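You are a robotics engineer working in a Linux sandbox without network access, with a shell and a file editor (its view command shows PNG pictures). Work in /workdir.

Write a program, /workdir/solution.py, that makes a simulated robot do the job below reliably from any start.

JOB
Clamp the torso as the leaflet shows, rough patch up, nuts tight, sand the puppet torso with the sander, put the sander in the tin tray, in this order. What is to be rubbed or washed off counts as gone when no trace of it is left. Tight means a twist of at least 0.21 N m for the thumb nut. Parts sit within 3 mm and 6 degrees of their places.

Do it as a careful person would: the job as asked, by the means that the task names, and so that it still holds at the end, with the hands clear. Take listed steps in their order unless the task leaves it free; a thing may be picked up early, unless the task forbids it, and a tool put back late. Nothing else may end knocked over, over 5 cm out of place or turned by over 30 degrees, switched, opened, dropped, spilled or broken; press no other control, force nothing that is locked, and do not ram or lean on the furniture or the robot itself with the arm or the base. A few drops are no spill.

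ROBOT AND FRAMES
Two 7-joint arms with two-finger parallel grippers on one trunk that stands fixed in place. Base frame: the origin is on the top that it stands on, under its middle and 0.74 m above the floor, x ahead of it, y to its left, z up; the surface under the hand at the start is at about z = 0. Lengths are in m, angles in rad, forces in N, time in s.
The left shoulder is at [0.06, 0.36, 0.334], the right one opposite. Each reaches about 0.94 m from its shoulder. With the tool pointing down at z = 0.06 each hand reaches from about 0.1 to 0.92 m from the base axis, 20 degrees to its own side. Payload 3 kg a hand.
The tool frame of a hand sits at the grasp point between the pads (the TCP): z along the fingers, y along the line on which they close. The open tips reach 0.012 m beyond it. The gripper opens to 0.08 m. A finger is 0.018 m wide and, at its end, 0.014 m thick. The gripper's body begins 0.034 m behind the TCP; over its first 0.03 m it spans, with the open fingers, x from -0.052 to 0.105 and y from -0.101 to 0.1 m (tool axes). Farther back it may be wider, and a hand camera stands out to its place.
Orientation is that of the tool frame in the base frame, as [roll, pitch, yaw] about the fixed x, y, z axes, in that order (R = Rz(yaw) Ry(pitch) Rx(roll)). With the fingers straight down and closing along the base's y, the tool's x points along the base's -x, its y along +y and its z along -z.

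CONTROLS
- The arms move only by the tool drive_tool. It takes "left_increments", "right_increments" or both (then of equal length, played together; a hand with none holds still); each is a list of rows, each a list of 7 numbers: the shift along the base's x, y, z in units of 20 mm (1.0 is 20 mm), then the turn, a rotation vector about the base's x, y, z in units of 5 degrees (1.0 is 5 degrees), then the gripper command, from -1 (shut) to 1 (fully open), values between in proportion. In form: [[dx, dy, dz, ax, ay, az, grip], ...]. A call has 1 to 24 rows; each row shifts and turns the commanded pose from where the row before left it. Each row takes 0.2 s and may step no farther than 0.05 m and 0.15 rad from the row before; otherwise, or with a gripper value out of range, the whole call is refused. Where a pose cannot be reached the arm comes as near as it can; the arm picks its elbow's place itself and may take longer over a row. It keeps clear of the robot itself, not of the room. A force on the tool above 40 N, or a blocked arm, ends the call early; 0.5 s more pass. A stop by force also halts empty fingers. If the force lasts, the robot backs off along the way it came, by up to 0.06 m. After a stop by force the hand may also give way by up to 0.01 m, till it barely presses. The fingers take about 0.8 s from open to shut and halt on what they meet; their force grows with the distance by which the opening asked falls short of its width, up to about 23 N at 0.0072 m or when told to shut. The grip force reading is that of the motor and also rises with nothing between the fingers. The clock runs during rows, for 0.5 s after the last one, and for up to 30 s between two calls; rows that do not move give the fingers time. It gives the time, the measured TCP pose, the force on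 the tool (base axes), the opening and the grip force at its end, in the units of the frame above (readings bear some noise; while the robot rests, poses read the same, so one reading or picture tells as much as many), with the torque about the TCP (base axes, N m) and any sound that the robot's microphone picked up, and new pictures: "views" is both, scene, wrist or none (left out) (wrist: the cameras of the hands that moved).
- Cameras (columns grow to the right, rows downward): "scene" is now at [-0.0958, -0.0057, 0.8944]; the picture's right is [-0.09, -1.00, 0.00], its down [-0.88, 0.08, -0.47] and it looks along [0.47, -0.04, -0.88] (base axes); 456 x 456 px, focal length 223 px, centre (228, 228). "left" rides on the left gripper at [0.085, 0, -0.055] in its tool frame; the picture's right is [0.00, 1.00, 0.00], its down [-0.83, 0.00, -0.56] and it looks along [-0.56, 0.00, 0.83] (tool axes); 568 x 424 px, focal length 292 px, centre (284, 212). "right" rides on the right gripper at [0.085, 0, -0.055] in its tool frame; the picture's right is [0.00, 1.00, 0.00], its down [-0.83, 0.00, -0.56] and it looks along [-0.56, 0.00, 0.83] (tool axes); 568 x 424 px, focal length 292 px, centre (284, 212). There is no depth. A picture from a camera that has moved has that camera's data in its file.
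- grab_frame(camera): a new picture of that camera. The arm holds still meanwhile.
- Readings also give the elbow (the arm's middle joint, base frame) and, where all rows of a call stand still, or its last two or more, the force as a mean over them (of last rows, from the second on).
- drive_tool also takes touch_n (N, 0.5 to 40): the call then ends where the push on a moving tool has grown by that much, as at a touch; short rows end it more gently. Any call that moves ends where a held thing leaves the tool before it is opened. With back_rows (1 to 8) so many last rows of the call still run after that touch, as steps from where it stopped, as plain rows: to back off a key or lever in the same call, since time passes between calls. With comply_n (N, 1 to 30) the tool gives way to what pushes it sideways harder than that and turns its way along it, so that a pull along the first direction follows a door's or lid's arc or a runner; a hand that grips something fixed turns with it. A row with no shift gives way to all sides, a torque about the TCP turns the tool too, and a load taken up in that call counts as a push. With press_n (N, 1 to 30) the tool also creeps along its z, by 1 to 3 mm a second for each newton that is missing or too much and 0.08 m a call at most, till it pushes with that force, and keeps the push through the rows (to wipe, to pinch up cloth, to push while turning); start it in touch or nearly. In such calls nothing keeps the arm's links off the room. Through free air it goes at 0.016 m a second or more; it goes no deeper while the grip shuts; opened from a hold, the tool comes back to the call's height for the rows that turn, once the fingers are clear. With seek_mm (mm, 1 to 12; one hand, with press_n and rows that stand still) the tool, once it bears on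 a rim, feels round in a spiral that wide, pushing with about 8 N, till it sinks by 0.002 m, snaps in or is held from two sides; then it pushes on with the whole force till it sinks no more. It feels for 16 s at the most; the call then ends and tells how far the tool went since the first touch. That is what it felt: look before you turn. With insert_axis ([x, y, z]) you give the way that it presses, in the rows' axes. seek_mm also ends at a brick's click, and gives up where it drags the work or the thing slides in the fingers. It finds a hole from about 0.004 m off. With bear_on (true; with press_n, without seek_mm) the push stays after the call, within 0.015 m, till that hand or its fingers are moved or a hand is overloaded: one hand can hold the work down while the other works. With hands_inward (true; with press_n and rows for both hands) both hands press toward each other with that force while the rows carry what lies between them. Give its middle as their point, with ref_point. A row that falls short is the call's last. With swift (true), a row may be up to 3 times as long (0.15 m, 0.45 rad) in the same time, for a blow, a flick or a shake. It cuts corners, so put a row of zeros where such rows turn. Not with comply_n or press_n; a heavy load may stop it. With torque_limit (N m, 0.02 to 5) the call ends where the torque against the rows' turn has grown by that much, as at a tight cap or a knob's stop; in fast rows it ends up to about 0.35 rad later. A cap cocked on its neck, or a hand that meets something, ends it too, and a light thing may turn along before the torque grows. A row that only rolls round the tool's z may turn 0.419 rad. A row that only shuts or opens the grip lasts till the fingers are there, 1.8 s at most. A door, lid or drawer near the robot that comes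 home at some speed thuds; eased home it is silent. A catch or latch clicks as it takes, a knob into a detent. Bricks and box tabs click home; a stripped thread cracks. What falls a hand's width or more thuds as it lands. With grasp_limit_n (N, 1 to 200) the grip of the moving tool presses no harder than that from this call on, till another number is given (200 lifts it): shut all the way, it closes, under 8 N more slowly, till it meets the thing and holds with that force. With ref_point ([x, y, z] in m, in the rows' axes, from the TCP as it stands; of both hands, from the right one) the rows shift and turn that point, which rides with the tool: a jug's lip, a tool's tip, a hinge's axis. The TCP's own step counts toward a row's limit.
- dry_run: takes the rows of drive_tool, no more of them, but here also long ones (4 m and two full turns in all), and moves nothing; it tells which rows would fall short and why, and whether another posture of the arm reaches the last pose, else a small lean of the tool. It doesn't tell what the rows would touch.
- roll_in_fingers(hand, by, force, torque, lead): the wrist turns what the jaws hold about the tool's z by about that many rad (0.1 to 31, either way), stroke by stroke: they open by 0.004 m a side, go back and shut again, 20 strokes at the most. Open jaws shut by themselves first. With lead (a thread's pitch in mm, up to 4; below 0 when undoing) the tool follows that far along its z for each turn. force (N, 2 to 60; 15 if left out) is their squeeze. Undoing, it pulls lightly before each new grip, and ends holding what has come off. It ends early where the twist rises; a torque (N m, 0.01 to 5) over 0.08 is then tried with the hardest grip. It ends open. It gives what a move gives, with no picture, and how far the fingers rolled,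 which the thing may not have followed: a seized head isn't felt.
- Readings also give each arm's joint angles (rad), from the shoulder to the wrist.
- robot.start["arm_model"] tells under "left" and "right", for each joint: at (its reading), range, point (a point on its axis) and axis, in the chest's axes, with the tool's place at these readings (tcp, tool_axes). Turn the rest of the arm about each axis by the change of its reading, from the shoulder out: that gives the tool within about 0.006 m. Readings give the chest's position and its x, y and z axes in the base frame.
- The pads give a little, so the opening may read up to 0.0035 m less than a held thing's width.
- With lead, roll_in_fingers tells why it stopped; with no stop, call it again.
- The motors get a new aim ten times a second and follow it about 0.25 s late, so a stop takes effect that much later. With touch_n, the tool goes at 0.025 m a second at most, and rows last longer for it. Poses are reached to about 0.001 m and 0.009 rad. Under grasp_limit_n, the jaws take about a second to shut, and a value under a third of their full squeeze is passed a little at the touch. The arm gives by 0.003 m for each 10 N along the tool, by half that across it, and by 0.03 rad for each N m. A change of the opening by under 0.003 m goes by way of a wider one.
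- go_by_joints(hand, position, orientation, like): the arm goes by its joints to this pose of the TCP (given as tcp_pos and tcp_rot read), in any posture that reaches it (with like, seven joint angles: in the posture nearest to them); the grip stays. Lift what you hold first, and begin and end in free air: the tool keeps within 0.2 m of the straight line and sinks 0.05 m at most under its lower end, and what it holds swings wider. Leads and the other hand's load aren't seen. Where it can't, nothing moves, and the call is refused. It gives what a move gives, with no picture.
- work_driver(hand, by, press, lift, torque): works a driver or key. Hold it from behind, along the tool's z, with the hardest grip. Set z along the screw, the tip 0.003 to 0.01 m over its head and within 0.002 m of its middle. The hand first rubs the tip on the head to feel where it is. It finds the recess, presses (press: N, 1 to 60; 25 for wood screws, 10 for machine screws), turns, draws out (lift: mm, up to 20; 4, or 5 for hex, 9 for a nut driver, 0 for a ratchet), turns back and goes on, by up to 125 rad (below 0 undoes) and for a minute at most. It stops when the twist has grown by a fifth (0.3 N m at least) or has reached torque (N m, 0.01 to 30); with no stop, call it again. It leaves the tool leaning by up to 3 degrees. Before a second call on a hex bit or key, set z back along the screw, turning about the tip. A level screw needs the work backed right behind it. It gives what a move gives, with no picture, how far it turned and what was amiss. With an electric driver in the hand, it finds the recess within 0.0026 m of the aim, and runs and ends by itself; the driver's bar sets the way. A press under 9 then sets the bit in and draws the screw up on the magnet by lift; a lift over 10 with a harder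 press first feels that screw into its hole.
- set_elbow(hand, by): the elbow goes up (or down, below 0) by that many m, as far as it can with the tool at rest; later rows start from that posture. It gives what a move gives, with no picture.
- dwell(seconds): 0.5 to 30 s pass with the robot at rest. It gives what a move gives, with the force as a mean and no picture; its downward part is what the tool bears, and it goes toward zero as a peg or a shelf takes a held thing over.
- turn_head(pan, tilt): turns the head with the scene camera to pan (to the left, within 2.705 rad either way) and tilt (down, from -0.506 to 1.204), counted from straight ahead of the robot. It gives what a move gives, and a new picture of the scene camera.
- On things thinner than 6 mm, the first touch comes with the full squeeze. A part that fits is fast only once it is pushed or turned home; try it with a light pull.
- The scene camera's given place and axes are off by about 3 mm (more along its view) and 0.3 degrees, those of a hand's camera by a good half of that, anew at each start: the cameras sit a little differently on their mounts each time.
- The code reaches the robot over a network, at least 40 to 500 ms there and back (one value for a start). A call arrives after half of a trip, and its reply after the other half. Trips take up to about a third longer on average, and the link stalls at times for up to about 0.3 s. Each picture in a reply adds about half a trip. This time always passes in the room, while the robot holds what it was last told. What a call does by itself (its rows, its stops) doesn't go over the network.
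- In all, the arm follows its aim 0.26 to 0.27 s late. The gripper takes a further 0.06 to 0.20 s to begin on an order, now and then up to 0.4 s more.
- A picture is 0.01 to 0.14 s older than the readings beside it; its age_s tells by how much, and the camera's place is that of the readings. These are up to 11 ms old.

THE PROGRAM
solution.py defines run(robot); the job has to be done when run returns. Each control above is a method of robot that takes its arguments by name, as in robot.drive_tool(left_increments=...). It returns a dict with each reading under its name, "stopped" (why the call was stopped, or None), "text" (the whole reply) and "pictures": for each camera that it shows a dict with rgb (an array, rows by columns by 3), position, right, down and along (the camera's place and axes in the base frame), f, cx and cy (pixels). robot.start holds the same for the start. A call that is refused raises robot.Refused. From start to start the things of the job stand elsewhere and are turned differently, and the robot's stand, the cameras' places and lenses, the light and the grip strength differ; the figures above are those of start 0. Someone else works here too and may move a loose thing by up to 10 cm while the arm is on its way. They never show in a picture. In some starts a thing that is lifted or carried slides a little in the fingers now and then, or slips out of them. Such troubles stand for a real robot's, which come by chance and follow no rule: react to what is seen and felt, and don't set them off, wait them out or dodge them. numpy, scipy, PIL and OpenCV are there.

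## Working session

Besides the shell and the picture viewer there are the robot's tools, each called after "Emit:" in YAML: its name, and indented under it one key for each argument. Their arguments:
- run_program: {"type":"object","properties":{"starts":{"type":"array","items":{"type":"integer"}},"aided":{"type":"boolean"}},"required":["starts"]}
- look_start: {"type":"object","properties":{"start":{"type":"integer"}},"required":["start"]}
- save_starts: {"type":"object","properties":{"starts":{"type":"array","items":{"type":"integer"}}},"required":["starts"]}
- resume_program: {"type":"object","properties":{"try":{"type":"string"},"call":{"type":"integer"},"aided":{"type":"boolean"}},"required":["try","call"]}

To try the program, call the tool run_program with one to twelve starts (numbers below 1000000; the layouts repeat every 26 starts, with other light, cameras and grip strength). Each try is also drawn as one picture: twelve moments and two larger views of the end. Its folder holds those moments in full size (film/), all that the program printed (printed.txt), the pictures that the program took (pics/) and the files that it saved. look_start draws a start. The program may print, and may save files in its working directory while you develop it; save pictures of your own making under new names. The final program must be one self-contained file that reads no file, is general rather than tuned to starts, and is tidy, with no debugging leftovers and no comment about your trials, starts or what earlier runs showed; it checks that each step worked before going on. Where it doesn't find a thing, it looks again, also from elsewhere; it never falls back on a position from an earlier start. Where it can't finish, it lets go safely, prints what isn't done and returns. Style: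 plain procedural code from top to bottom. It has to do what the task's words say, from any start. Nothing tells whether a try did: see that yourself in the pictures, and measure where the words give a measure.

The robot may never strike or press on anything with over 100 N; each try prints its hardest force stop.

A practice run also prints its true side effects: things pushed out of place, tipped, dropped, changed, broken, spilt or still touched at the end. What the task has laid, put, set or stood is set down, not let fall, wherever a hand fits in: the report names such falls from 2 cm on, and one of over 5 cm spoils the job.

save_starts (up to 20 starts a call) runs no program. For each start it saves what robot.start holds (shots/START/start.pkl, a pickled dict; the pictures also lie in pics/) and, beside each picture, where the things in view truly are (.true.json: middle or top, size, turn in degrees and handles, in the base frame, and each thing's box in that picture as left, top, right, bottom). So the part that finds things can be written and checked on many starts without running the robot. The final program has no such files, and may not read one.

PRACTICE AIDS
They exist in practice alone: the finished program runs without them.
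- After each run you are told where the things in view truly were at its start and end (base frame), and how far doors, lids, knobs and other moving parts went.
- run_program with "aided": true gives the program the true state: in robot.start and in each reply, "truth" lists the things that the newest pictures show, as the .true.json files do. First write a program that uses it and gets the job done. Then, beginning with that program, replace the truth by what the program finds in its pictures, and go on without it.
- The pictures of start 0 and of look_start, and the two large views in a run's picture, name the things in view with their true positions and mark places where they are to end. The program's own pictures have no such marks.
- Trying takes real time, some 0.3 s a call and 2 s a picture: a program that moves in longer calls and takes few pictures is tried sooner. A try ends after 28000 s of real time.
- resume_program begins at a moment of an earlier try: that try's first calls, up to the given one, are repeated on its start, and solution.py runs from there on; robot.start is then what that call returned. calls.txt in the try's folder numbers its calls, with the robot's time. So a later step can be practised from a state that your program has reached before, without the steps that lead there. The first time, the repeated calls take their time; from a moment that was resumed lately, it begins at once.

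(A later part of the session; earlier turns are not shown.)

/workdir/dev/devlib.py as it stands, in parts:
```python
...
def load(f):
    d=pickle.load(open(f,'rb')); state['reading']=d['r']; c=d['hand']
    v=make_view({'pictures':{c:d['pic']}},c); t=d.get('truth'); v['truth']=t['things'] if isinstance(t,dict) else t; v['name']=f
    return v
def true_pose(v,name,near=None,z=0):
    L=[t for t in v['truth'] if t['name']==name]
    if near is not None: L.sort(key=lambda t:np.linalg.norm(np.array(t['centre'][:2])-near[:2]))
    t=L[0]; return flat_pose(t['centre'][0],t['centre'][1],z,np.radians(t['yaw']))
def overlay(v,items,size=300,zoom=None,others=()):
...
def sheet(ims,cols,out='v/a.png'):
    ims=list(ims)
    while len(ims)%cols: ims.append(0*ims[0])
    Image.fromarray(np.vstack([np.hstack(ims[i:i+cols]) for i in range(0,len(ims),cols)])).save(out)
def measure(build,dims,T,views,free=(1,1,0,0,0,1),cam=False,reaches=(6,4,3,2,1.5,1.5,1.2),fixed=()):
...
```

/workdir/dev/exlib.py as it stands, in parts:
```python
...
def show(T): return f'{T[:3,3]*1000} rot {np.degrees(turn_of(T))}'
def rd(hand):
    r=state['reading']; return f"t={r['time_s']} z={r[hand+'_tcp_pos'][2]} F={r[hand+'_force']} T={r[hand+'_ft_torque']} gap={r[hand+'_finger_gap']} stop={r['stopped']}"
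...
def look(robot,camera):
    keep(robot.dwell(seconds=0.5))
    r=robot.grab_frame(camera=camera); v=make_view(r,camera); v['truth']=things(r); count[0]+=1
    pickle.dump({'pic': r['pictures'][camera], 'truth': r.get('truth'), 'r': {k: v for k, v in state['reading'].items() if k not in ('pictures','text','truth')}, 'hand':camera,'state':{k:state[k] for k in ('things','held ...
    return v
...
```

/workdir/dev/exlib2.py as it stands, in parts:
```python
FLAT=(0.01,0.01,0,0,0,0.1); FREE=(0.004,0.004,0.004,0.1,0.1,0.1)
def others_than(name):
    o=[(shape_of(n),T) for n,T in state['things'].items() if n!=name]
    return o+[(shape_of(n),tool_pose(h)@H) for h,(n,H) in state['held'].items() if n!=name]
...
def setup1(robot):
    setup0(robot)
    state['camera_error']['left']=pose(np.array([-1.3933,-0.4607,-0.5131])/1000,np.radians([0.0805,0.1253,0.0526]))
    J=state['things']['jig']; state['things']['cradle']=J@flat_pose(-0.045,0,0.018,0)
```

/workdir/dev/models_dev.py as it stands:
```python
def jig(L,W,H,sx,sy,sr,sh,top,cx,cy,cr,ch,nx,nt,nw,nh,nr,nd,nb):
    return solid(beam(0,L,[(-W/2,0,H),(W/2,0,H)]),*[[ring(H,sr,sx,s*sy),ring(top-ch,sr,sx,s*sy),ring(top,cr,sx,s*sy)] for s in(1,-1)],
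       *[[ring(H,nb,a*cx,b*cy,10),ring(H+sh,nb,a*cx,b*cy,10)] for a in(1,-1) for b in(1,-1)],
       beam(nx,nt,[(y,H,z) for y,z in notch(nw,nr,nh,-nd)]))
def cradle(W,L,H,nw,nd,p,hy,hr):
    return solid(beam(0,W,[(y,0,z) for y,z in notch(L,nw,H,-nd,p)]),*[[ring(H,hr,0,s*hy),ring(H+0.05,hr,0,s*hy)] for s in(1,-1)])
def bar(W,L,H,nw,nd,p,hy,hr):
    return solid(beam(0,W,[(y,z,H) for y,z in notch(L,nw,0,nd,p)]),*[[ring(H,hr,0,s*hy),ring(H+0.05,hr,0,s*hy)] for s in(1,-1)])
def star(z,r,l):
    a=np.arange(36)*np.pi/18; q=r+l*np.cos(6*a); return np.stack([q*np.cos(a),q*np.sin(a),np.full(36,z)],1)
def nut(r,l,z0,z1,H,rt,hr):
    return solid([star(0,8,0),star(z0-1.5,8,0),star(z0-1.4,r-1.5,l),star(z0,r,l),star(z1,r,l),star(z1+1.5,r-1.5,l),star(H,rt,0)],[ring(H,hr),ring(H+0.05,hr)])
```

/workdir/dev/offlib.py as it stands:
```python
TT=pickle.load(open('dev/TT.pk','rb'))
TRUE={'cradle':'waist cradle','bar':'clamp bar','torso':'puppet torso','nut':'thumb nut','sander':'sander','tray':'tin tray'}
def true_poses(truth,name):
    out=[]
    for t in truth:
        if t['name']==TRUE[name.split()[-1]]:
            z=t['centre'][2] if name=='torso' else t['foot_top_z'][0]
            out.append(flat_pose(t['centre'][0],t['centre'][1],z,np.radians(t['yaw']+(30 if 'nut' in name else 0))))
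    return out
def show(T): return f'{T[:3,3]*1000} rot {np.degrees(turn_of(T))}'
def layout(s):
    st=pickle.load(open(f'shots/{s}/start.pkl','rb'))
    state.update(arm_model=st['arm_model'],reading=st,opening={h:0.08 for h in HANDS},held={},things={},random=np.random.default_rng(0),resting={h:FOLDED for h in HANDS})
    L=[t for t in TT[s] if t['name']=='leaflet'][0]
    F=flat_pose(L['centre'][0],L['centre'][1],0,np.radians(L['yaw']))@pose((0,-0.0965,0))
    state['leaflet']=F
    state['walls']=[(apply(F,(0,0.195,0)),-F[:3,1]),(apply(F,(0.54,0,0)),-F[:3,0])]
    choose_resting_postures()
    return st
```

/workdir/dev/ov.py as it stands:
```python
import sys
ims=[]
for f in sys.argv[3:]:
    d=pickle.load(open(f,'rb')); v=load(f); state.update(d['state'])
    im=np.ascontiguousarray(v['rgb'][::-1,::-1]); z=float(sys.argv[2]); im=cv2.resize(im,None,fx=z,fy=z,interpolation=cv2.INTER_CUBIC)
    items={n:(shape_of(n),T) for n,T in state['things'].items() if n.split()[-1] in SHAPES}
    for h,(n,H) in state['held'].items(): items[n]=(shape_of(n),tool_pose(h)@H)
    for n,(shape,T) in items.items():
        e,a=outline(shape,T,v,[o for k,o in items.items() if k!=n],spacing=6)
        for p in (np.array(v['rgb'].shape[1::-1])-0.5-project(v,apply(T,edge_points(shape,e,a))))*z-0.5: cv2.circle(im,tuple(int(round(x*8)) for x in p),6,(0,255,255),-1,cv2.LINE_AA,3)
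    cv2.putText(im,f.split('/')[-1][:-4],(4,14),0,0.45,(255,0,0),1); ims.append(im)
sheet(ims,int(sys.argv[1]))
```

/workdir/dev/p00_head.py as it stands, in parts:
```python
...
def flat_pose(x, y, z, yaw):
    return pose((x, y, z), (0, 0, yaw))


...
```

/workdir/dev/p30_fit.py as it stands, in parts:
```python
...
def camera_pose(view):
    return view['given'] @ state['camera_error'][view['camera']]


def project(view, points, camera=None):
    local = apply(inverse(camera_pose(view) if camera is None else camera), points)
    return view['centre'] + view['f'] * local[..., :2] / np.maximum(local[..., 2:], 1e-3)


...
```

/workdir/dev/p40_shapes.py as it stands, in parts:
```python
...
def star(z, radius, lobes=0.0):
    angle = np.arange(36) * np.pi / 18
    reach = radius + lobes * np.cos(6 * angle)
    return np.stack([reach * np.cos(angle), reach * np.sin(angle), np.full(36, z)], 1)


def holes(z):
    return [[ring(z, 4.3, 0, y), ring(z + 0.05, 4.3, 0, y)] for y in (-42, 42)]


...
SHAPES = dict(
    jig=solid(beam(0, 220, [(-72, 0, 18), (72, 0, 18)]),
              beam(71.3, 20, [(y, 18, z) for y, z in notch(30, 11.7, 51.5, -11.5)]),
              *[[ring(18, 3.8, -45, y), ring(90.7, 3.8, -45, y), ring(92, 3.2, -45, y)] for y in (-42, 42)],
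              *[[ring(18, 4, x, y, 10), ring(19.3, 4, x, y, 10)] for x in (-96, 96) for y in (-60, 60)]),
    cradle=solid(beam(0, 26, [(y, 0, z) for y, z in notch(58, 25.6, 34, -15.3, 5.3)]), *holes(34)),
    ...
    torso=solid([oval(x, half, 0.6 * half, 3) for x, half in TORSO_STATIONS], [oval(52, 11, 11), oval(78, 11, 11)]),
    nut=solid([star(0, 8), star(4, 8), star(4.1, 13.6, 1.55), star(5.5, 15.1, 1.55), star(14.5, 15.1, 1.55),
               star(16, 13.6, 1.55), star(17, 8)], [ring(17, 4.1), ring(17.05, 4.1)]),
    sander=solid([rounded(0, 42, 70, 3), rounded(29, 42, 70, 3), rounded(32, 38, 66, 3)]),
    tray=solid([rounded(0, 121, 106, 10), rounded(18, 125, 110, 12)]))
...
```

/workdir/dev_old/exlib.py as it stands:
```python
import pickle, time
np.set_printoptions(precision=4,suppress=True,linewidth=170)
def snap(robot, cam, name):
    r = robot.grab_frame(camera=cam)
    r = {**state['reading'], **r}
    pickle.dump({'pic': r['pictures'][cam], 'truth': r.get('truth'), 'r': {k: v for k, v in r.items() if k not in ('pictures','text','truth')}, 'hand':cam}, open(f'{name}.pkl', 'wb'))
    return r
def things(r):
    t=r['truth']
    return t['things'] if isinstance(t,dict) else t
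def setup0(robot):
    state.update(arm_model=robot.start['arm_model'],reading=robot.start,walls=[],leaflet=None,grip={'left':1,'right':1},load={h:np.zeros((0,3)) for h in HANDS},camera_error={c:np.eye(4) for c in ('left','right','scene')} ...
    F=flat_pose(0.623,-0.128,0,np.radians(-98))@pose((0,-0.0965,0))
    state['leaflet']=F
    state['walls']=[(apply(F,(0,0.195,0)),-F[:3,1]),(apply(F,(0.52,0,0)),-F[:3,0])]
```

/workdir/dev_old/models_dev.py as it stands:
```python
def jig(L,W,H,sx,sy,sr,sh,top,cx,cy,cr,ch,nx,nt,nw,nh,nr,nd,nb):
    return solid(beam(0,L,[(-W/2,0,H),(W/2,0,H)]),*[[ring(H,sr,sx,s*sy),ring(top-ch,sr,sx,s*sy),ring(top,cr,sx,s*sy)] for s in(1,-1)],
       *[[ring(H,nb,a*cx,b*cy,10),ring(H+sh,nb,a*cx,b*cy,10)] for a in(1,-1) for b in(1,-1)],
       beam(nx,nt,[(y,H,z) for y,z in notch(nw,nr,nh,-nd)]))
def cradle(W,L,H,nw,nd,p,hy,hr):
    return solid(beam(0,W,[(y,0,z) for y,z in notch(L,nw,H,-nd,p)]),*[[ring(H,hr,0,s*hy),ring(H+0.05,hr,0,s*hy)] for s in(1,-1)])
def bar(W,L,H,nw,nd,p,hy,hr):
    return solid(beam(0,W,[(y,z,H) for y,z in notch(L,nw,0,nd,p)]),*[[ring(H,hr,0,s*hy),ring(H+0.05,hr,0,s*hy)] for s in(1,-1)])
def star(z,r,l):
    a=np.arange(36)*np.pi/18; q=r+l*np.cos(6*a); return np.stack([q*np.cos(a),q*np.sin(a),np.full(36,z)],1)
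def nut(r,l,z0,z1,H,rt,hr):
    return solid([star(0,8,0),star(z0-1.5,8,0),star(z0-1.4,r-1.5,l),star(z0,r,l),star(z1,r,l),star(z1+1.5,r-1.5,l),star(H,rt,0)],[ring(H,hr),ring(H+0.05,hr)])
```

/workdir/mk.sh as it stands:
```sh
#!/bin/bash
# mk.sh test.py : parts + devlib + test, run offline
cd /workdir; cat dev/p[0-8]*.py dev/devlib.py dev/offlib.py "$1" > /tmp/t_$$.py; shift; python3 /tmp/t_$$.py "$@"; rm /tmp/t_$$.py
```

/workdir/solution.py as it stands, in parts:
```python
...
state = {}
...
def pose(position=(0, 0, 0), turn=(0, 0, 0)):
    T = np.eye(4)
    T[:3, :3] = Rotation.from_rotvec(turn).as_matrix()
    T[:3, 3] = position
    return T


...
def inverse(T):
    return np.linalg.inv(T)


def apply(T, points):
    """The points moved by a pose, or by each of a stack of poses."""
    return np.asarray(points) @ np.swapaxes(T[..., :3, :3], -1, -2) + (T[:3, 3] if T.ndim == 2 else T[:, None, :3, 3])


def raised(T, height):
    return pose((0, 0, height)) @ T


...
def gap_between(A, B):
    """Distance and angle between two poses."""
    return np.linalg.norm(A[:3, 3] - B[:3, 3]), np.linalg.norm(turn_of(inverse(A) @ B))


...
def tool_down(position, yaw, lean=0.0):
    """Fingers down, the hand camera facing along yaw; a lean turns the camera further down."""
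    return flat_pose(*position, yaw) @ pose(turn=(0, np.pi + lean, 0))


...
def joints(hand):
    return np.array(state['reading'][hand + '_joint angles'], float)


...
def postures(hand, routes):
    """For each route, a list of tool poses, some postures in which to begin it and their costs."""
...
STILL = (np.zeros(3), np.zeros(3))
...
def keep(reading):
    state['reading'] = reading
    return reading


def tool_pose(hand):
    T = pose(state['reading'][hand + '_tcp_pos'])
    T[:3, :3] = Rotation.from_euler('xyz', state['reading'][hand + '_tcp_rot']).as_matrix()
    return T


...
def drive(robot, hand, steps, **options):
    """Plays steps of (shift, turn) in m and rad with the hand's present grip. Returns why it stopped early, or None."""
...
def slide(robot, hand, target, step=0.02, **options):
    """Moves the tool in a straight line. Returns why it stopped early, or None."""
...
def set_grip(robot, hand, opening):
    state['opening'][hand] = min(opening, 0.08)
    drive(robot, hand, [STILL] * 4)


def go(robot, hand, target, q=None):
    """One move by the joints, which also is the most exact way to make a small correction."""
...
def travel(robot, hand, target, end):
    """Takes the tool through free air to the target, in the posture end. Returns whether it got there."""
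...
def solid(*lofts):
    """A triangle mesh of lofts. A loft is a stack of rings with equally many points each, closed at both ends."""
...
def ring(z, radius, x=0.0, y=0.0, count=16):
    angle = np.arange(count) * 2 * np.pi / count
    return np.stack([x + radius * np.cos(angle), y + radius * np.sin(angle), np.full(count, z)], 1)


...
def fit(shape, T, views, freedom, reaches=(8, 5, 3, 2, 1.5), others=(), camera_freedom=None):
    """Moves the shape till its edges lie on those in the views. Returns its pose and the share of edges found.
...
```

Emit:
resume_program:
  try: "016_start0"
  call: 64
  aided: true

```text
start 0: the program ran to its end; ended at 180 s after 62 calls; force stops 0; side effects: jig nut0 on the floor; picture: runs/019_start0/film.png
truly, at the start (base frame, m): waist cradle middle [0.262, 0.109, 0.017], turned -71.0 degrees; puppet torso middle [0.419, 0.271, 0.031], turned -96.0 degrees; clamp bar middle [0.151, -0.12, 0.013], turned 132.0 degrees; thumb nut middle [0.195, 0.037, 0.009], turned -43.0 degrees; thumb nut middle [0.197, -0.289, 0.009], turned 11.0 degrees; sander middle [0.24, -0.214, 0.016], turned 145.0 degrees; jig tray top [0.386, -0.406, 0.004], turned -67.0 degrees; leaflet middle [0.623, -0.128, 0.133], turned -98.0 degrees; tin tray middle [0.386, -0.406, 0.009], turned -67.0 degrees; torso rest middle [0.419, 0.272, 0.014], turned -96.0 degrees
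truly, at the end (base frame, m): waist cradle middle [0.357, -0.011, 0.035], turned -99.0 degrees; puppet torso middle [0.349, -0.06, 0.052], turned -99.0 degrees; clamp bar middle [0.356, -0.01, 0.065], turned -99.0 degrees; thumb nut middle [0.197, -0.289, 0.009], turned 11.0 degrees; sander middle [0.24, -0.214, 0.016], turned 145.0 degrees; jig tray top [0.386, -0.406, 0.004], turned -67.0 degrees; torso rest middle [0.419, 0.272, 0.014], turned -96.0 degrees; leaflet middle [0.623, -0.128, 0.133], turned -98.0 degrees; tin tray middle [0.386, -0.406, 0.009], turned -67.0 degrees
t [193.8605  37.1274   0.    ] rot [  0.       0.     -13.4954] 0.98245615
nut [194.0344  37.2366   0.    ] rot [  0.       0.     -13.6856] 0.94160587
None [1.0859 1.2126 0.3007] rot [ 0.034   0.     -0.0993]
t=138.3 z=0.0143 F=[-0.2, -0.4, -0.6] T=[-0.02, -0.03, -0.01] gap=0.0309 stop=None
t=140.1 z=0.1345 F=[0.6, -0.2, 0.3] T=[0.0, 0.03, 0.01] gap=0.0309 stop=None
slip [ 1.3123 -0.9093 -0.3295] rot [-0.1783 -1.8302 -0.3277] 0.8 jig [348.4466 -54.6301   0.    ] rot [ -0.      -0.     -99.2669] 0.95
 off [ 0.5998 -0.1166  1.4704] rot [-0.2933 -1.9448 -0.3568]
slip [ 0.3373  0.2339 -0.2082] rot [-0.2217 -0.2632 -0.5607] 0.85 jig [348.2018 -54.7163   0.    ] rot [ -0.      -0.     -99.2584] 0.95
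 off [ 0.5421 -0.2489  0.1648] rot [-0.1043 -0.316  -0.4188]
slip [ 0.6577  0.2321 -0.237 ] rot [-0.2447 -0.3249 -0.7635] 0.88 jig [348.3251 -54.2348   0.    ] rot [ -0.      -0.     -99.2332] 0.96
 off [ 0.0092  0.0391 -0.1721] rot [-0.1834 -0.1802 -0.7551]
slip [-0.058  -0.429  -0.2327] rot [-0.3357 -0.0808 -0.2419] 0.85 jig [348.229  -54.7348   0.    ] rot [ -0.      -0.     -99.2575] 0.96
 off [ 0.1536  0.0658 -0.5059] rot [-0.3017  0.203  -0.4657]
stopped in row 6 (left hand): the force on the tool changed by as much as was asked; the commanded pose now lies on the row's line, as far along as the tool got t=153.4 z=0.1067 F=[0.3, -0.2, 0.9] T=[0.0, -0.01, 0.0] gap=0.0309 stop=stopped in row 6 (left hand): the force on the tool changed by as much as was asked; the commanded pose now lies on the row's line, as far along as the tool got [-0.3519 -0.6831  4.9819] rot [-0. -0. -0.]
time_s: 178.8
left_tcp_pos: [0.3133, -0.0056, 0.1046]
left_tcp_rot: [-3.107, 0.012, 1.269]
left_force: [-0.4, 0.1, 0.5]
left_mean force: [0.3, 0.49, 0.42]
left_ft_torque: [0.0, 0.01, 0.0]
left_finger_gap: 0.0001
left_gripper_force: 0.1
left_joint angles: [0.382, 0.192, 0.541, 2.567, -0.162, 0.436, -0.808]
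left_elbow: [0.1628, 0.2728, 0.6286]
right_tcp_pos: [0.4191, -0.4301, 0.7159]
right_tcp_rot: [-3.14, 0.005, 2.951]
right_force: [-0.5, 0.2, 1.0]
right_mean force: [0.08, -0.06, 0.06]
right_ft_torque: [-0.01, -0.01, 0.0]
right_finger_gap: 0.0803
right_gripper_force: 0.1
right_joint angles: [-0.18, -0.302, -0.007, 1.354, -0.005, 2.086, 0.002]
right_elbow: [0.0461, -0.3601, 0.6594]
chest position: [0.0001, 0.0, 0.334]
chest axes: [[1.0, 0.0, 0.0], [0.0, 1.0, 0.0], [0.0, 0.0, 1.0]]
head pan, tilt: [-0.087, 1.08]
heard: thud, thud
fingers rolled: 5.411
strokes: 2
stopped: the grip shut on no
```

```bash
cd /workdir && cut -c1-260 $(ls -d runs/* | tail -1)/printed.txt | head -30
```

```text
bar [ 150.1795 -119.2576    0.    ] rot [  0.       0.     131.5433] 1.0
bar [ 150.2075 -119.4875    0.    ] rot [  0.       0.     131.4438] 0.875
None [-0.5252  0.6309  1.2967] rot [-0.2058 -0.1147 -0.076 ]
t=98.8 z=0.0284 F=[-0.1, -0.5, -0.5] T=[0.0, 0.04, -0.01] gap=0.0254 stop=None
t=100.6 z=0.1468 F=[-0.2, 0.3, -0.7] T=[-0.02, 0.02, 0.0] gap=0.0254 stop=None
slip [ 0.2725 -0.9154 -0.3001] rot [-0.1679 -0.8542 -0.6739] 0.85 jig [347.9578 -54.4006   0.    ] rot [ -0.      -0.     -99.1739] 0.83
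 off [ 0.1433 -0.7278  1.7269] rot [-0.0567 -0.9681 -1.1416]
slip [-0.2978 -0.6514  0.2973] rot [-0.1045  0.755   0.1472] 0.89 jig [347.8022 -54.4347   0.    ] rot [ -0.      -0.     -99.3011] 0.8
 off [-0.7018 -0.6789  0.5295] rot [-0.1619  0.5988  0.4504]
slip [ 0.3733  0.2867 -0.4446] rot [ 0.3286 -0.7389 -0.1082] 0.82 jig [347.8586 -54.4955   0.    ] rot [ -0.      -0.     -99.2036] 0.84
 off [ 0.6537  0.7782 -0.7963] rot [ 0.2863 -0.5973 -0.2715]
slip [ 0.1391 -0.1812  0.1697] rot [-0.0457 -0.1461 -0.1301] 0.84 jig [347.7365 -54.5889   0.    ] rot [ -0.      -0.     -99.2348] 0.81
 off [0.379  0.1569 0.052 ] rot [0.1199 0.0016 0.2592]
stopped in row 10 (left hand): the force on the tool changed by as much as was asked; the commanded pose now lies on the row's line, as far along as the tool got t=117.8 z=0.1175 F=[-0.1, -0.6, -0.7] T=[0.0, -0.03, -0.01] gap=0.0254 stop=stopped in row 10 (lef
None t=120.0 z=0.0864 F=[0.9, -0.5, -0.3] T=[-0.02, 0.0, 0.01] gap=0.0254 stop=None [-0.3748 -0.7168 38.192 ] rot [ 0.     -0.2292 -0.0031]
stopped in row 8 (left hand): the force on the tool changed by as much as was asked; the commanded pose now lies on the row's line, as far along as the tool got t=122.2 z=0.0823 F=[0.6, -0.3, -0.6] T=[-0.01, -0.04, -0.01] gap=0.0254 stop=stopped in row 8 (left
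bar in jig [-45.7942  -0.4943  52.9652] rot [-1.3748  0.0808  0.1833] 0.92753625
nut [193.8605  37.1274   0.    ] rot [  0.       0.     -13.4954] 0.98245615
nut [194.0344  37.2366   0.    ] rot [  0.       0.     -13.6856] 0.94160587
None [1.0859 1.2126 0.3007] rot [ 0.034   0.     -0.0993]
t=138.3 z=0.0143 F=[-0.2, -0.4, -0.6] T=[-0.02, -0.03, -0.01] gap=0.0309 stop=None
t=140.1 z=0.1345 F=[0.6, -0.2, 0.3] T=[0.0, 0.03, 0.01] gap=0.0309 stop=None
slip [ 1.3123 -0.9093 -0.3295] rot [-0.1783 -1.8302 -0.3277] 0.8 jig [348.4466 -54.6301   0.    ] rot [ -0.      -0.     -99.2669] 0.95
 off [ 0.5998 -0.1166  1.4704] rot [-0.2933 -1.9448 -0.3568]
slip [ 0.3373  0.2339 -0.2082] rot [-0.2217 -0.2632 -0.5607] 0.85 jig [348.2018 -54.7163   0.    ] rot [ -0.      -0.     -99.2584] 0.95
 off [ 0.5421 -0.2489  0.1648] rot [-0.1043 -0.316  -0.4188]
slip [ 0.6577  0.2321 -0.237 ] rot [-0.2447 -0.3249 -0.7635] 0.88 jig [348.3251 -54.2348   0.    ] rot [ -0.      -0.     -99.2332] 0.96
 off [ 0.0092  0.0391 -0.1721] rot [-0.1834 -0.1802 -0.7551]
slip [-0.058  -0.429  -0.2327] rot [-0.3357 -0.0808 -0.2419] 0.85 jig [348.229  -54.7348   0.    ] rot [ -0.      -0.     -99.2575] 0.96
 off [ 0.1536  0.0658 -0.5059] rot [-0.3017  0.203  -0.4657]
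```

```bash
cd /workdir && tail -32 runs/019_start0/printed.txt | tail -6; ls runs/019_start0 runs/019_start0/film; ./mk.sh dev/ov.py 3 1.1 runs/019_start0/v0{06,07,09,13,14,15}.pkl
```

```text
chest axes: [[1.0, 0.0, 0.0], [0.0, 1.0, 0.0], [0.0, 0.0, 1.0]]
head pan, tilt: [-0.087, 1.08]
heard: thud, thud
fingers rolled: 5.411
strokes: 2
stopped: the grip shut on no
runs/019_start0:
calls.txt
film
film.png
pics
printed.txt
solution.py
v001.pkl
v002.pkl
v003.pkl
v004.pkl
v005.pkl
v006.pkl
v007.pkl
v008.pkl
v009.pkl
v010.pkl
v011.pkl
v012.pkl
v013.pkl
v014.pkl
v015.pkl

runs/019_start0/film:
00_48s.png
01_61s.png
02_66s.png
03_77s.png
04_89s.png
05_95s.png
06_107s.png
07_113s.png
08_127s.png
09_142s.png
10_149s.png
11_180s.png
```

View /workdir/v/a.png

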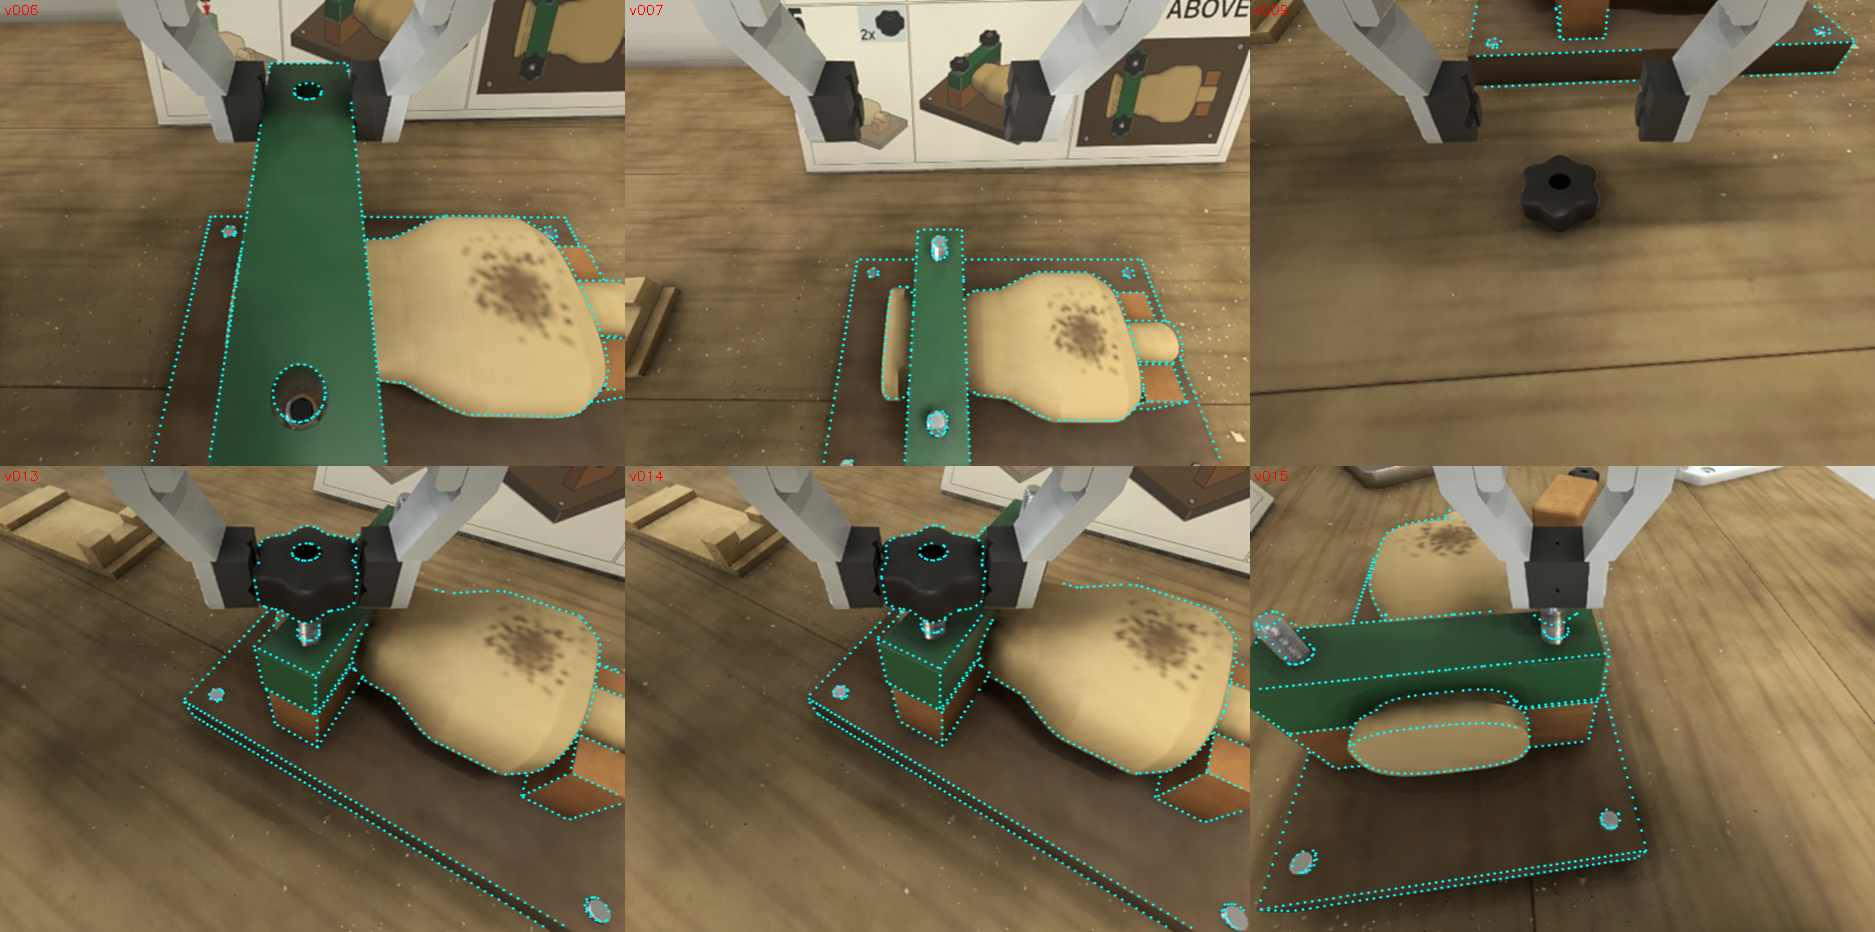

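```bash
cd /workdir && sed -n '92,106p' runs/019_start0/calls.txt | tr '\n' ';'; cat > dev/t15.py <<'E'
import sys
V=[load(f) for f in sorted(glob.glob('runs/010_start0/nut_*.pkl'))]+[load(f'runs/019_start0/v00{k}.pkl') for k in (8,9)]
ims=[overlay(v,[(SHAPES['nut'],flat_pose(0.1940,0.0372,0,np.radians(-13.6)))],size=300,zoom=4) for v in V[-2:]]
v=load('runs/019_start0/v010.pkl'); ims.append(cv2.resize(np.ascontiguousarray(v['rgb'][::-1,::-1][30:180,210:360]),(300,300),interpolation=cv2.INTER_CUBIC))
for v in V[:5]:
    T=true_pose(v,'thumb nut',near=np.array([0.195,0.037])); p=project(v,T[:3,3]+[0,0,0.008]).astype(int); r=int(292*0.024/np.linalg.norm(camera_pose(v)[:3,3]-T[:3,3]))
    ims.append(cv2.resize(np.ascontiguousarray(v['rgb'][max(0,p[1]-r):p[1]+r,max(0,p[0]-r):p[0]+r][::-1,::-1]),(300,300),interpolation=cv2.INTER_CUBIC))
ims=[(255*(i/255)**0.55).astype('u1') for i in ims]
sheet(ims,4)
E
./mk.sh dev/t15.py
```

```text
92 122.2 s drive_tool;93 124.0 s drive_tool;94 125.8 s drive_tool;95 126.8 s dwell;96 126.9 s grab_frame;97 128.8 s go_by_joints;98 130.3 s drive_tool;99 131.4 s dwell;100 131.4 s grab_frame;101 133.0 s go_by_joints;102 134.1 s dwell;103 134.1 s grab_frame;104 136.6 s drive_tool;105 138.3 s drive_tool;106 140.1 s drive_tool;
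```

View /workdir/v/a.png

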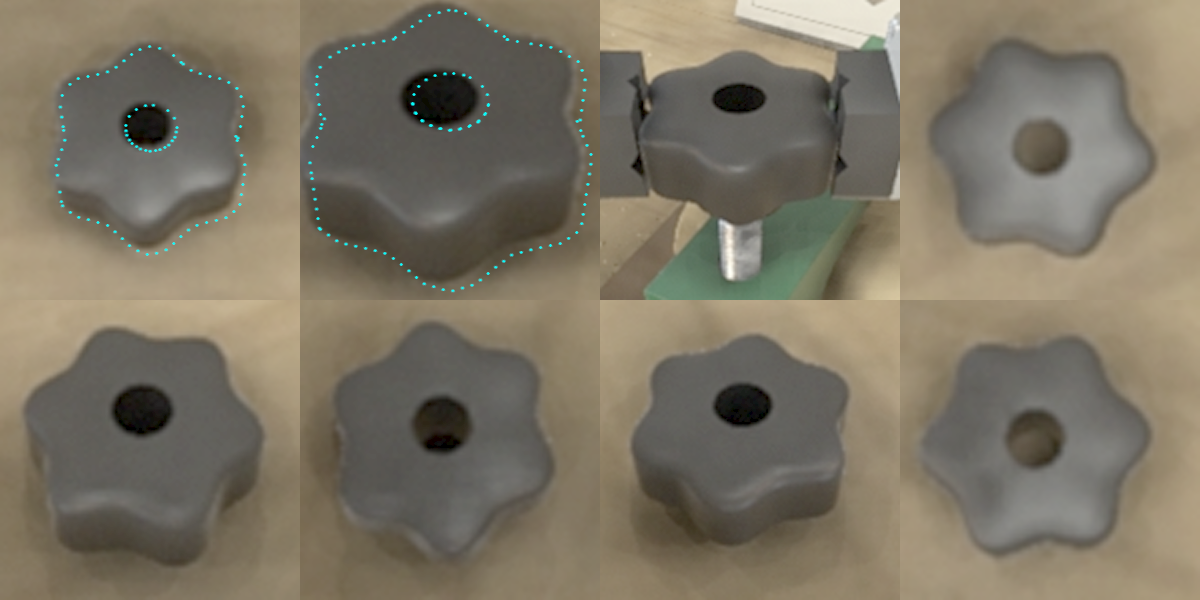

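```bash
cd /workdir && cat > dev/t16.py <<'E'
exec(open('dev/models_dev.py').read())
state['camera_error']['left']=pose(np.array([-1.3933,-0.4607,-0.5131])/1000,np.radians([0.0805,0.1253,0.0526]))
def star2(z,r,l,m):
    a=np.arange(48)*np.pi/24; q=r+l*np.cos(6*a)+m*np.cos(12*a); return np.stack([q*np.cos(a),q*np.sin(a),np.full(48,z)],1)
def nut2(r,l,m,z0,z1,H,hr,c):
    return solid([star2(z0,r-1,l,m),star2(z0+1,r,l,m),star2(z1,r,l,m),star2(z1+c*0.7,r-0.3*c,l,m),star2(z1+c,r-c,l,m),star2(H,6,0,0)],[ring(H,hr),ring(H+0.05,hr)])
V=[load(f'runs/019_start0/v00{k}.pkl') for k in (8,9)]
W=[load(f) for f in sorted(glob.glob('runs/010_start0/nut_*.pkl'))]
T=flat_pose(0.1940,0.0372,0,np.radians(-13.6))
for views in (V,W,V+W):
    d,P=measure(nut2,dict(r=15.1,l=1.5,m=0.1,z0=5,z1=14,H=17,hr=4.1,c=2),T,views,reaches=(4,3,2,2,1.5,1.5,1.2))
S=nut2(**d)
v=load('runs/019_start0/v010.pkl'); H,s=fit(S,v['tool']@inverse(tool_down((-0.001,0,0.0143),0)),[v],(0.003,0.003,0.003,0.0,0.0,0.05)); print(show(inverse(v['tool'])@H),s)
ims=[overlay(u,[(S,P)],size=300) for u in V+W[:5]]+[overlay(v,[(S,H)],size=300)]
sheet([(255*(i/255)**0.55).astype('u1') for i in ims],4)
V=[load(f'runs/015_start0/v00{k}.pkl') for k in (4,5)]
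measure(cradle,dict(W=26,L=58,H=34,nw=25.6,nd=15.3,p=5.3,hy=42,hr=4.3),flat_pose(0.2606,0.1089,0,np.radians(-71.47)),V,reaches=(4,3,2,2,1.5,1.5,1.2))
V=[load(f'runs/019_start0/v00{k}.pkl') for k in (1,2)]
measure(bar,dict(W=26,L=58,H=26,nw=26.7,nd=14.8,p=3.9,hy=42,hr=4.3),flat_pose(0.1502,-0.1194,0,np.radians(131.5)),V,reaches=(4,3,2,2,1.5,1.5,1.2))
E
./mk.sh dev/t16.py
cat > dev/ex13.py <<'E'
def run(robot):
    setup1(robot); hand='left'; J=state['things']['jig']=flat_pose(0.3482,-0.0546,0,np.radians(-99.26)); state['things']['torso']=J@flat_pose(0.0053,0,0.052,0); state['things']['bar']=J@flat_pose(-0.045,0,0.0529,0)
    C=flat_pose(0.19403,0.03724,0,np.radians(-13.7)); A=tool_pose(hand)
    G=min([tool_down((0,0,0.014),a) for a in np.arange(6)*np.pi/3],key=lambda G:gap_between(C@G,A)[1])
    state['opening'][hand]=0.05
    slide(robot,hand,C@G,0.005,touch_n=6); go(robot,hand,C@G); print(show(inverse(tool_pose(hand))@C@G))
    set_grip(robot,hand,0); H=inverse(tool_pose(hand))@C; state['held'][hand]=('nut',H)
    slide(robot,hand,raised(C@G,0.12))
    P=apply(J,(-0.045,-0.042,0.092+0.014+0.004))
    Ts=[tool_down(P,a) for a in np.arange(24)*np.pi/12]
    q,c=postures(hand,[[raised(T,0.03),T] for T in Ts]); c=c+3*np.abs(q[...,6]+3.2); i,j=np.unravel_index(c.argmin(),c.shape)
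    print(travel(robot,hand,raised(Ts[i],0.03),q[i,j])); go(robot,hand,Ts[i]); print(joints(hand))
    for k in range(3):
        v=look(robot,hand)
        N,s=fit(SHAPES['nut'],v['tool']@H,[v],(0.003,0.003,0.003,0,0,0.05)); H2=inverse(v['tool'])@N; state['held'][hand]=('nut',H2)
        J,s2=fit(SHAPES['jig'],J,[v],FLAT,(4,3,2,1.5),others=others_than('jig'))
        off=apply(J,(-0.045,-0.042,0.096))-N[:3,3]; print('inhand',show(H2),s,'jig',show(J),s2,'off',off*1000)
        if np.linalg.norm(off[:2])<0.0003: break
        go(robot,hand,pose(off)@state['aim'][hand])
    A=state['aim'][hand]
    print(slide(robot,hand,raised(A,-0.012),0.001,touch_n=2),rd(hand))
    for k in range(6):
        drive(robot,hand,[(np.zeros(3),np.array([0,0,-0.15]))]*6,press_n=3); print(rd(hand)[:150],state['reading'][hand+'_tcp_pos'],joints(hand)[6], [l for l in state['reading']['text'].split('\n') if 'heard' in l])
    A=tool_pose(hand)
    print(slide(robot,hand,raised(A,0.004),0.001,touch_n=3),rd(hand))
    look(robot,hand)
E
cat dev/p[0-5]*.py dev/exlib.py dev/exlib2.py dev/ex13.py > solution.py
```

```text
{'r': 14.91, 'l': 1.44, 'm': 0.02, 'z0': 5.28, 'z1': 15.11, 'H': 17.29, 'hr': 4.1, 'c': 1.52} pose [0.1935 0.0374 0.    ] [  0.       0.     -13.2448] med 0.13 share 0.96
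{'r': 15.27, 'l': 1.48, 'm': 0.03, 'z0': 4.44, 'z1': 13.31, 'H': 16.0, 'hr': 4.08, 'c': 2.36} pose [0.194  0.0371 0.    ] [  0.       0.     -13.4247] med 0.28 share 0.95
{'r': 15.33, 'l': 1.48, 'm': 0.01, 'z0': 4.76, 'z1': 13.13, 'H': 16.34, 'hr': 4.1, 'c': 3.43} pose [0.1942 0.0371 0.    ] [  0.      0.    -13.471] med 0.31 share 0.96
[ 0.5729  0.3723 14.018 ] rot [  -0.1017 -180.        0.    ] 0.82874215
{'W': 25.89, 'L': 57.54, 'H': 34.57, 'nw': 25.58, 'nd': 14.94, 'p': 4.33, 'hy': 41.82, 'hr': 4.49} pose [0.2604 0.1088 0.    ] [  0.       0.     -71.4696] med 0.15 share 1.0
{'W': 26.17, 'L': 57.33, 'H': 26.41, 'nw': 26.7, 'nd': 14.8, 'p': 3.9, 'hy': 42.18, 'hr': 4.54} pose [ 0.1503 -0.1196  0.    ] [  0.      0.    131.401] med 0.21 share 0.93
```

Emit:
resume_program:
  try: "019_start0"
  call: 102
  aided: true

```text
start 0: the program ran to its end; ended at 162 s after 25 calls; force stops 0; side effects: jig nut0 is still touched; picture: runs/020_start0/film.png
truly, at the start (base frame, m): waist cradle middle [0.262, 0.109, 0.017], turned -71.0 degrees; puppet torso middle [0.419, 0.271, 0.031], turned -96.0 degrees; clamp bar middle [0.151, -0.12, 0.013], turned 132.0 degrees; thumb nut middle [0.195, 0.037, 0.009], turned -43.0 degrees; thumb nut middle [0.197, -0.289, 0.009], turned 11.0 degrees; sander middle [0.24, -0.214, 0.016], turned 145.0 degrees; jig tray top [0.386, -0.406, 0.004], turned -67.0 degrees; leaflet middle [0.623, -0.128, 0.133], turned -98.0 degrees; tin tray middle [0.386, -0.406, 0.009], turned -67.0 degrees; torso rest middle [0.419, 0.272, 0.014], turned -96.0 degrees
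truly, at the end (base frame, m): waist cradle middle [0.357, -0.011, 0.035], turned -99.0 degrees; puppet torso middle [0.349, -0.06, 0.052], turned -99.0 degrees; clamp bar middle [0.356, -0.01, 0.065], turned -99.0 degrees; thumb nut middle [0.315, -0.004, 0.094], turned 12.0 degrees; thumb nut middle [0.197, -0.289, 0.009], turned 11.0 degrees; sander middle [0.24, -0.214, 0.016], turned 145.0 degrees; jig tray top [0.386, -0.406, 0.004], turned -67.0 degrees; torso rest middle [0.419, 0.272, 0.014], turned -96.0 degrees; leaflet middle [0.623, -0.128, 0.133], turned -98.0 degrees; tin tray middle [0.386, -0.406, 0.009], turned -67.0 degrees
[-0.3834 -0.1736 -0.1984] rot [ 0.091   0.2865 -0.0847]
True
[ 0.785  0.141  0.166  2.588 -0.052  0.412 -3.189]
inhand [-1.1992  0.6629 13.018 ] rot [  1.1286 179.8821   0.0544] 0.6488828 jig [348.8166 -54.9061   0.    ] rot [ -0.      -0.     -99.2882] 0.75769955 off [ 1.6234 -1.1113 -0.883 ]
inhand [-0.7041  0.5203 12.4893] rot [  2.2289 179.872    0.0555] 0.653025 jig [348.6902 -54.629    0.    ] rot [ -0.      -0.     -99.3376] 0.8178023 off [-0.1314  1.0514 -0.4115]
inhand [-1.3966  0.4379 12.7141] rot [  1.3536 179.8806   0.0547] 0.6503607 jig [348.8394 -54.8188   0.    ] rot [ -0.      -0.     -99.2658] 0.8104454 off [ 0.1304 -0.7213  0.1134]
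stopped in row 6 (left hand): the force on the tool changed by as much as was asked; the commanded pose now lies on the row's line, as far along as the tool got t=154.2 z=0.1049 F=[-0.4, 0.4, 0.1] T=[-0.01, -0.02, 0.0] gap=0.0308 stop=stopped in row 6 (left hand): the force on the tool changed by as much as was asked; the commanded pose now lies on the row's line, as far along as the tool got
t=156.0 z=0.0999 F=[-3.3, 1.0, 3.1] T=[0.15, 0.02, 0.01] gap=0.0308 stop=None [0.3149, -0.0044, 0.0999] -3.67 []
t=157.2 z=0.1008 F=[-4.9, 6.8, 2.4] T=[0.07, -0.13, -0.03] gap=0.0308 stop=None [0.3164, -0.0027, 0.1008] -3.663 []
t=158.0 z=0.1008 F=[-3.5, 8.0, 2.1] T=[0.0, -0.01, 0.01] gap=0.0308 stop=None [0.3164, -0.0028, 0.1008] -3.648 []
t=158.8 z=0.1008 F=[-4.7, 9.0, 2.5] T=[0.01, -0.05, 0.0] gap=0.0308 stop=None [0.3164, -0.0028, 0.1008] -3.648 []
t=159.5 z=0.1008 F=[-4.2, 8.5, 2.7] T=[0.02, -0.04, -0.03] gap=0.0308 stop=None [0.3164, -0.0028, 0.1008] -3.648 []
t=160.3 z=0.1008 F=[-5.0, 8.5, 2.4] T=[0.0, -0.06, -0.01] gap=0.0308 stop=None [0.3164, -0.0028, 0.1008] -3.648 []
stopped in row 1 (left hand): the force on the tool changed by as much as was asked; the commanded pose now lies on the row's line, as far along as the tool got t=161.2 z=0.1008 F=[-2.6, -0.2, -3.1] T=[0.05, -0.01, 0.0] gap=0.0308 stop=stopped in row 1 (left hand): the force on the tool changed by as much as was asked; the commanded pose now lies on the row's line, as far along as the tool got
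```

```bash
cd /workdir && sed -n '102,112p' runs/020_start0/calls.txt | tr '\n' ';'
python3 - <<'E'
s=open('dev/p40_shapes.py').read()
a=s.index('    nut=solid'); b=s.index('    sander=solid')
s=s[:a]+'''    nut=solid([star(0, 7), star(5, 7), star(5.1, 14.1, 1.47), star(6, 15.1, 1.47), star(14.3, 15.1, 1.47),
               star(15.8, 14.4, 1.47), star(16.5, 12.8, 1.47), star(17, 6)], [ring(17, 4.1), ring(17.05, 4.1)]),
'''+s[b:]
s=s.replace("ring(z, 4.3, 0, y), ring(z + 0.05, 4.3, 0, y)","ring(z, 4.55, 0, y), ring(z + 0.05, 4.55, 0, y)")
open('dev/p40_shapes.py','w').write(s)
E
cat > dev/ex14.py <<'E'
def extra():
    t=state['reading']['text'].split('\n'); i=[k for k,l in enumerate(t) if l.startswith('head pan')][0]; return ' / '.join(t[i+1:])[:400]
def rd(hand):
    r=state['reading']; return f"t={r['time_s']} p={r[hand+'_tcp_pos']} F={r[hand+'_force']} T={r[hand+'_ft_torque']} gap={r[hand+'_finger_gap']} q7={joints(hand)[6]} {extra()}"
def run(robot):
    setup1(robot); hand='left'; J=state['things']['jig']=flat_pose(0.3482,-0.0546,0,np.radians(-99.26)); state['things']['torso']=J@flat_pose(0.0053,0,0.052,0); state['things']['bar']=J@flat_pose(-0.045,0,0.0529,0)
    state['opening'][hand]=0
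    H=inverse(tool_down((0,0,0.014),0)); state['held'][hand]=('nut',H)
    P=apply(J,(-0.045,-0.042,0.092+0.014+0.003))+[0.0012,0.001,0]
    Ts=[tool_down(P,a) for a in np.arange(24)*np.pi/12]
    q,c=postures(hand,[[raised(T,0.03),T] for T in Ts]); c=c+3*np.abs(q[...,6]-1.7); i,j=np.unravel_index(c.argmin(),c.shape)
    print(travel(robot,hand,raised(Ts[i],0.03),q[i,j])); go(robot,hand,Ts[i]); print(joints(hand))
    look(robot,hand)
    drive(robot,hand,[STILL]*4,press_n=5,seek_mm=3); print(rd(hand))
    for k in range(5):
        drive(robot,hand,[(np.zeros(3),np.array([0,0,-0.15]))]*6,press_n=3,torque_limit=0.15); print(rd(hand))
    A=tool_pose(hand)
    slide(robot,hand,raised(A,0.003),0.001,touch_n=3); print(rd(hand))
    look(robot,hand)
    for k in range(3):
        keep(robot.roll_in_fingers(hand=hand,by=20,lead=1.25,torque=0.25)); print(rd(hand))
        look(robot,hand)
E
cat dev/p[0-5]*.py dev/exlib.py dev/exlib2.py dev/ex14.py > solution.py
```

```text
102 132.2 s dwell;103 134.4 s drive_tool;104 135.3 s go_by_joints;105 137.1 s drive_tool;106 138.9 s drive_tool;107 145.5 s go_by_joints;108 146.4 s go_by_joints;109 147.5 s dwell;110 147.6 s grab_frame;111 148.5 s go_by_joints;112 149.6 s dwell;
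```

Emit:
resume_program:
  try: "020_start0"
  call: 106
  aided: true

```text
start 0: the program ran to its end; ended at 313 s after 22 calls; force stops 0; side effects: none; picture: runs/021_start0/film.png
truly, at the start (base frame, m): waist cradle middle [0.262, 0.109, 0.017], turned -71.0 degrees; puppet torso middle [0.419, 0.271, 0.031], turned -96.0 degrees; clamp bar middle [0.151, -0.12, 0.013], turned 132.0 degrees; thumb nut middle [0.195, 0.037, 0.009], turned -43.0 degrees; thumb nut middle [0.197, -0.289, 0.009], turned 11.0 degrees; sander middle [0.24, -0.214, 0.016], turned 145.0 degrees; jig tray top [0.386, -0.406, 0.004], turned -67.0 degrees; leaflet middle [0.623, -0.128, 0.133], turned -98.0 degrees; tin tray middle [0.386, -0.406, 0.009], turned -67.0 degrees; torso rest middle [0.419, 0.272, 0.014], turned -96.0 degrees
truly, at the end (base frame, m): waist cradle middle [0.357, -0.011, 0.035], turned -99.0 degrees; puppet torso middle [0.349, -0.06, 0.052], turned -99.0 degrees; clamp bar middle [0.356, -0.01, 0.065], turned -99.0 degrees; thumb nut middle [0.315, -0.004, 0.086], turned 0.0 degrees; thumb nut middle [0.197, -0.289, 0.009], turned 11.0 degrees; sander middle [0.24, -0.214, 0.016], turned 145.0 degrees; jig tray top [0.386, -0.406, 0.004], turned -67.0 degrees; torso rest middle [0.419, 0.272, 0.014], turned -96.0 degrees; leaflet middle [0.623, -0.128, 0.133], turned -98.0 degrees; tin tray middle [0.386, -0.406, 0.009], turned -67.0 degrees
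True
[ 1.344  0.15  -0.365  2.592  0.141  0.408  1.639]
t=148.2 p=[0.3149, -0.0041, 0.0995] F=[0.9, 0.4, 0.7] T=[-0.08, -0.05, 0.04] gap=0.0311 q7=1.618 stopped in row 4 (left hand): it sank and bears again, or is held from two sides; the commanded pose is now the measured one
t=150.0 p=[0.3146, -0.0036, 0.0993] F=[-0.9, 5.0, 3.6] T=[0.06, -0.04, 0.02] gap=0.0311 q7=0.766 
t=151.8 p=[0.3149, -0.003, 0.0992] F=[0.2, 4.0, 0.9] T=[0.04, -0.05, 0.05] gap=0.0311 q7=-0.079 
t=153.5 p=[0.3155, -0.003, 0.099] F=[1.7, 3.7, 3.5] T=[0.02, -0.02, 0.04] gap=0.0311 q7=-0.929 
t=155.4 p=[0.316, -0.0035, 0.0988] F=[3.3, 3.7, 2.1] T=[-0.02, -0.01, -0.02] gap=0.0311 q7=-1.773 
t=157.2 p=[0.3161, -0.004, 0.0984] F=[1.5, 0.9, 1.8] T=[-0.04, 0.03, -0.01] gap=0.0311 q7=-2.623 
t=158.2 p=[0.3161, -0.004, 0.0984] F=[3.3, 0.1, 0.3] T=[-0.02, 0.05, 0.01] gap=0.0311 q7=-2.623 stopped in row 2 (left hand): the force on the tool changed by as much as was asked; the commanded pose now lies on the row's line, as far along as the tool got
t=223.3 p=[0.3155, -0.0032, 0.0946] F=[-0.9, -0.6, -0.1] T=[-0.01, 0.03, -0.01] gap=0.0481 q7=-3.447 fingers rolled: 16.93 / strokes: 6
t=287.4 p=[0.3153, -0.0038, 0.0927] F=[0.5, 0.2, -0.9] T=[0.01, 0.0, 0.01] gap=0.0481 q7=-3.356 fingers rolled: 15.708 / strokes: 6
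t=312.3 p=[0.3153, -0.0034, 0.0924] F=[-0.5, 0.4, 0.2] T=[-0.01, 0.0, -0.01] gap=0.0481 q7=-0.585 fingers rolled: 0.785 / strokes: 2 / stopped: the twist at the wrist rose to the torque asked for
```

```bash
cd /workdir && cut -c1-420 $(ls -d runs/* | tail -1)/printed.txt | head -5
```

```text
True
[ 1.344  0.15  -0.365  2.592  0.141  0.408  1.639]
t=148.2 p=[0.3149, -0.0041, 0.0995] F=[0.9, 0.4, 0.7] T=[-0.08, -0.05, 0.04] gap=0.0311 q7=1.618 stopped in row 4 (left hand): it sank and bears again, or is held from two sides; the commanded pose is now the measured one
t=150.0 p=[0.3146, -0.0036, 0.0993] F=[-0.9, 5.0, 3.6] T=[0.06, -0.04, 0.02] gap=0.0311 q7=0.766 
t=151.8 p=[0.3149, -0.003, 0.0992] F=[0.2, 4.0, 0.9] T=[0.04, -0.05, 0.05] gap=0.0311 q7=-0.079 
```

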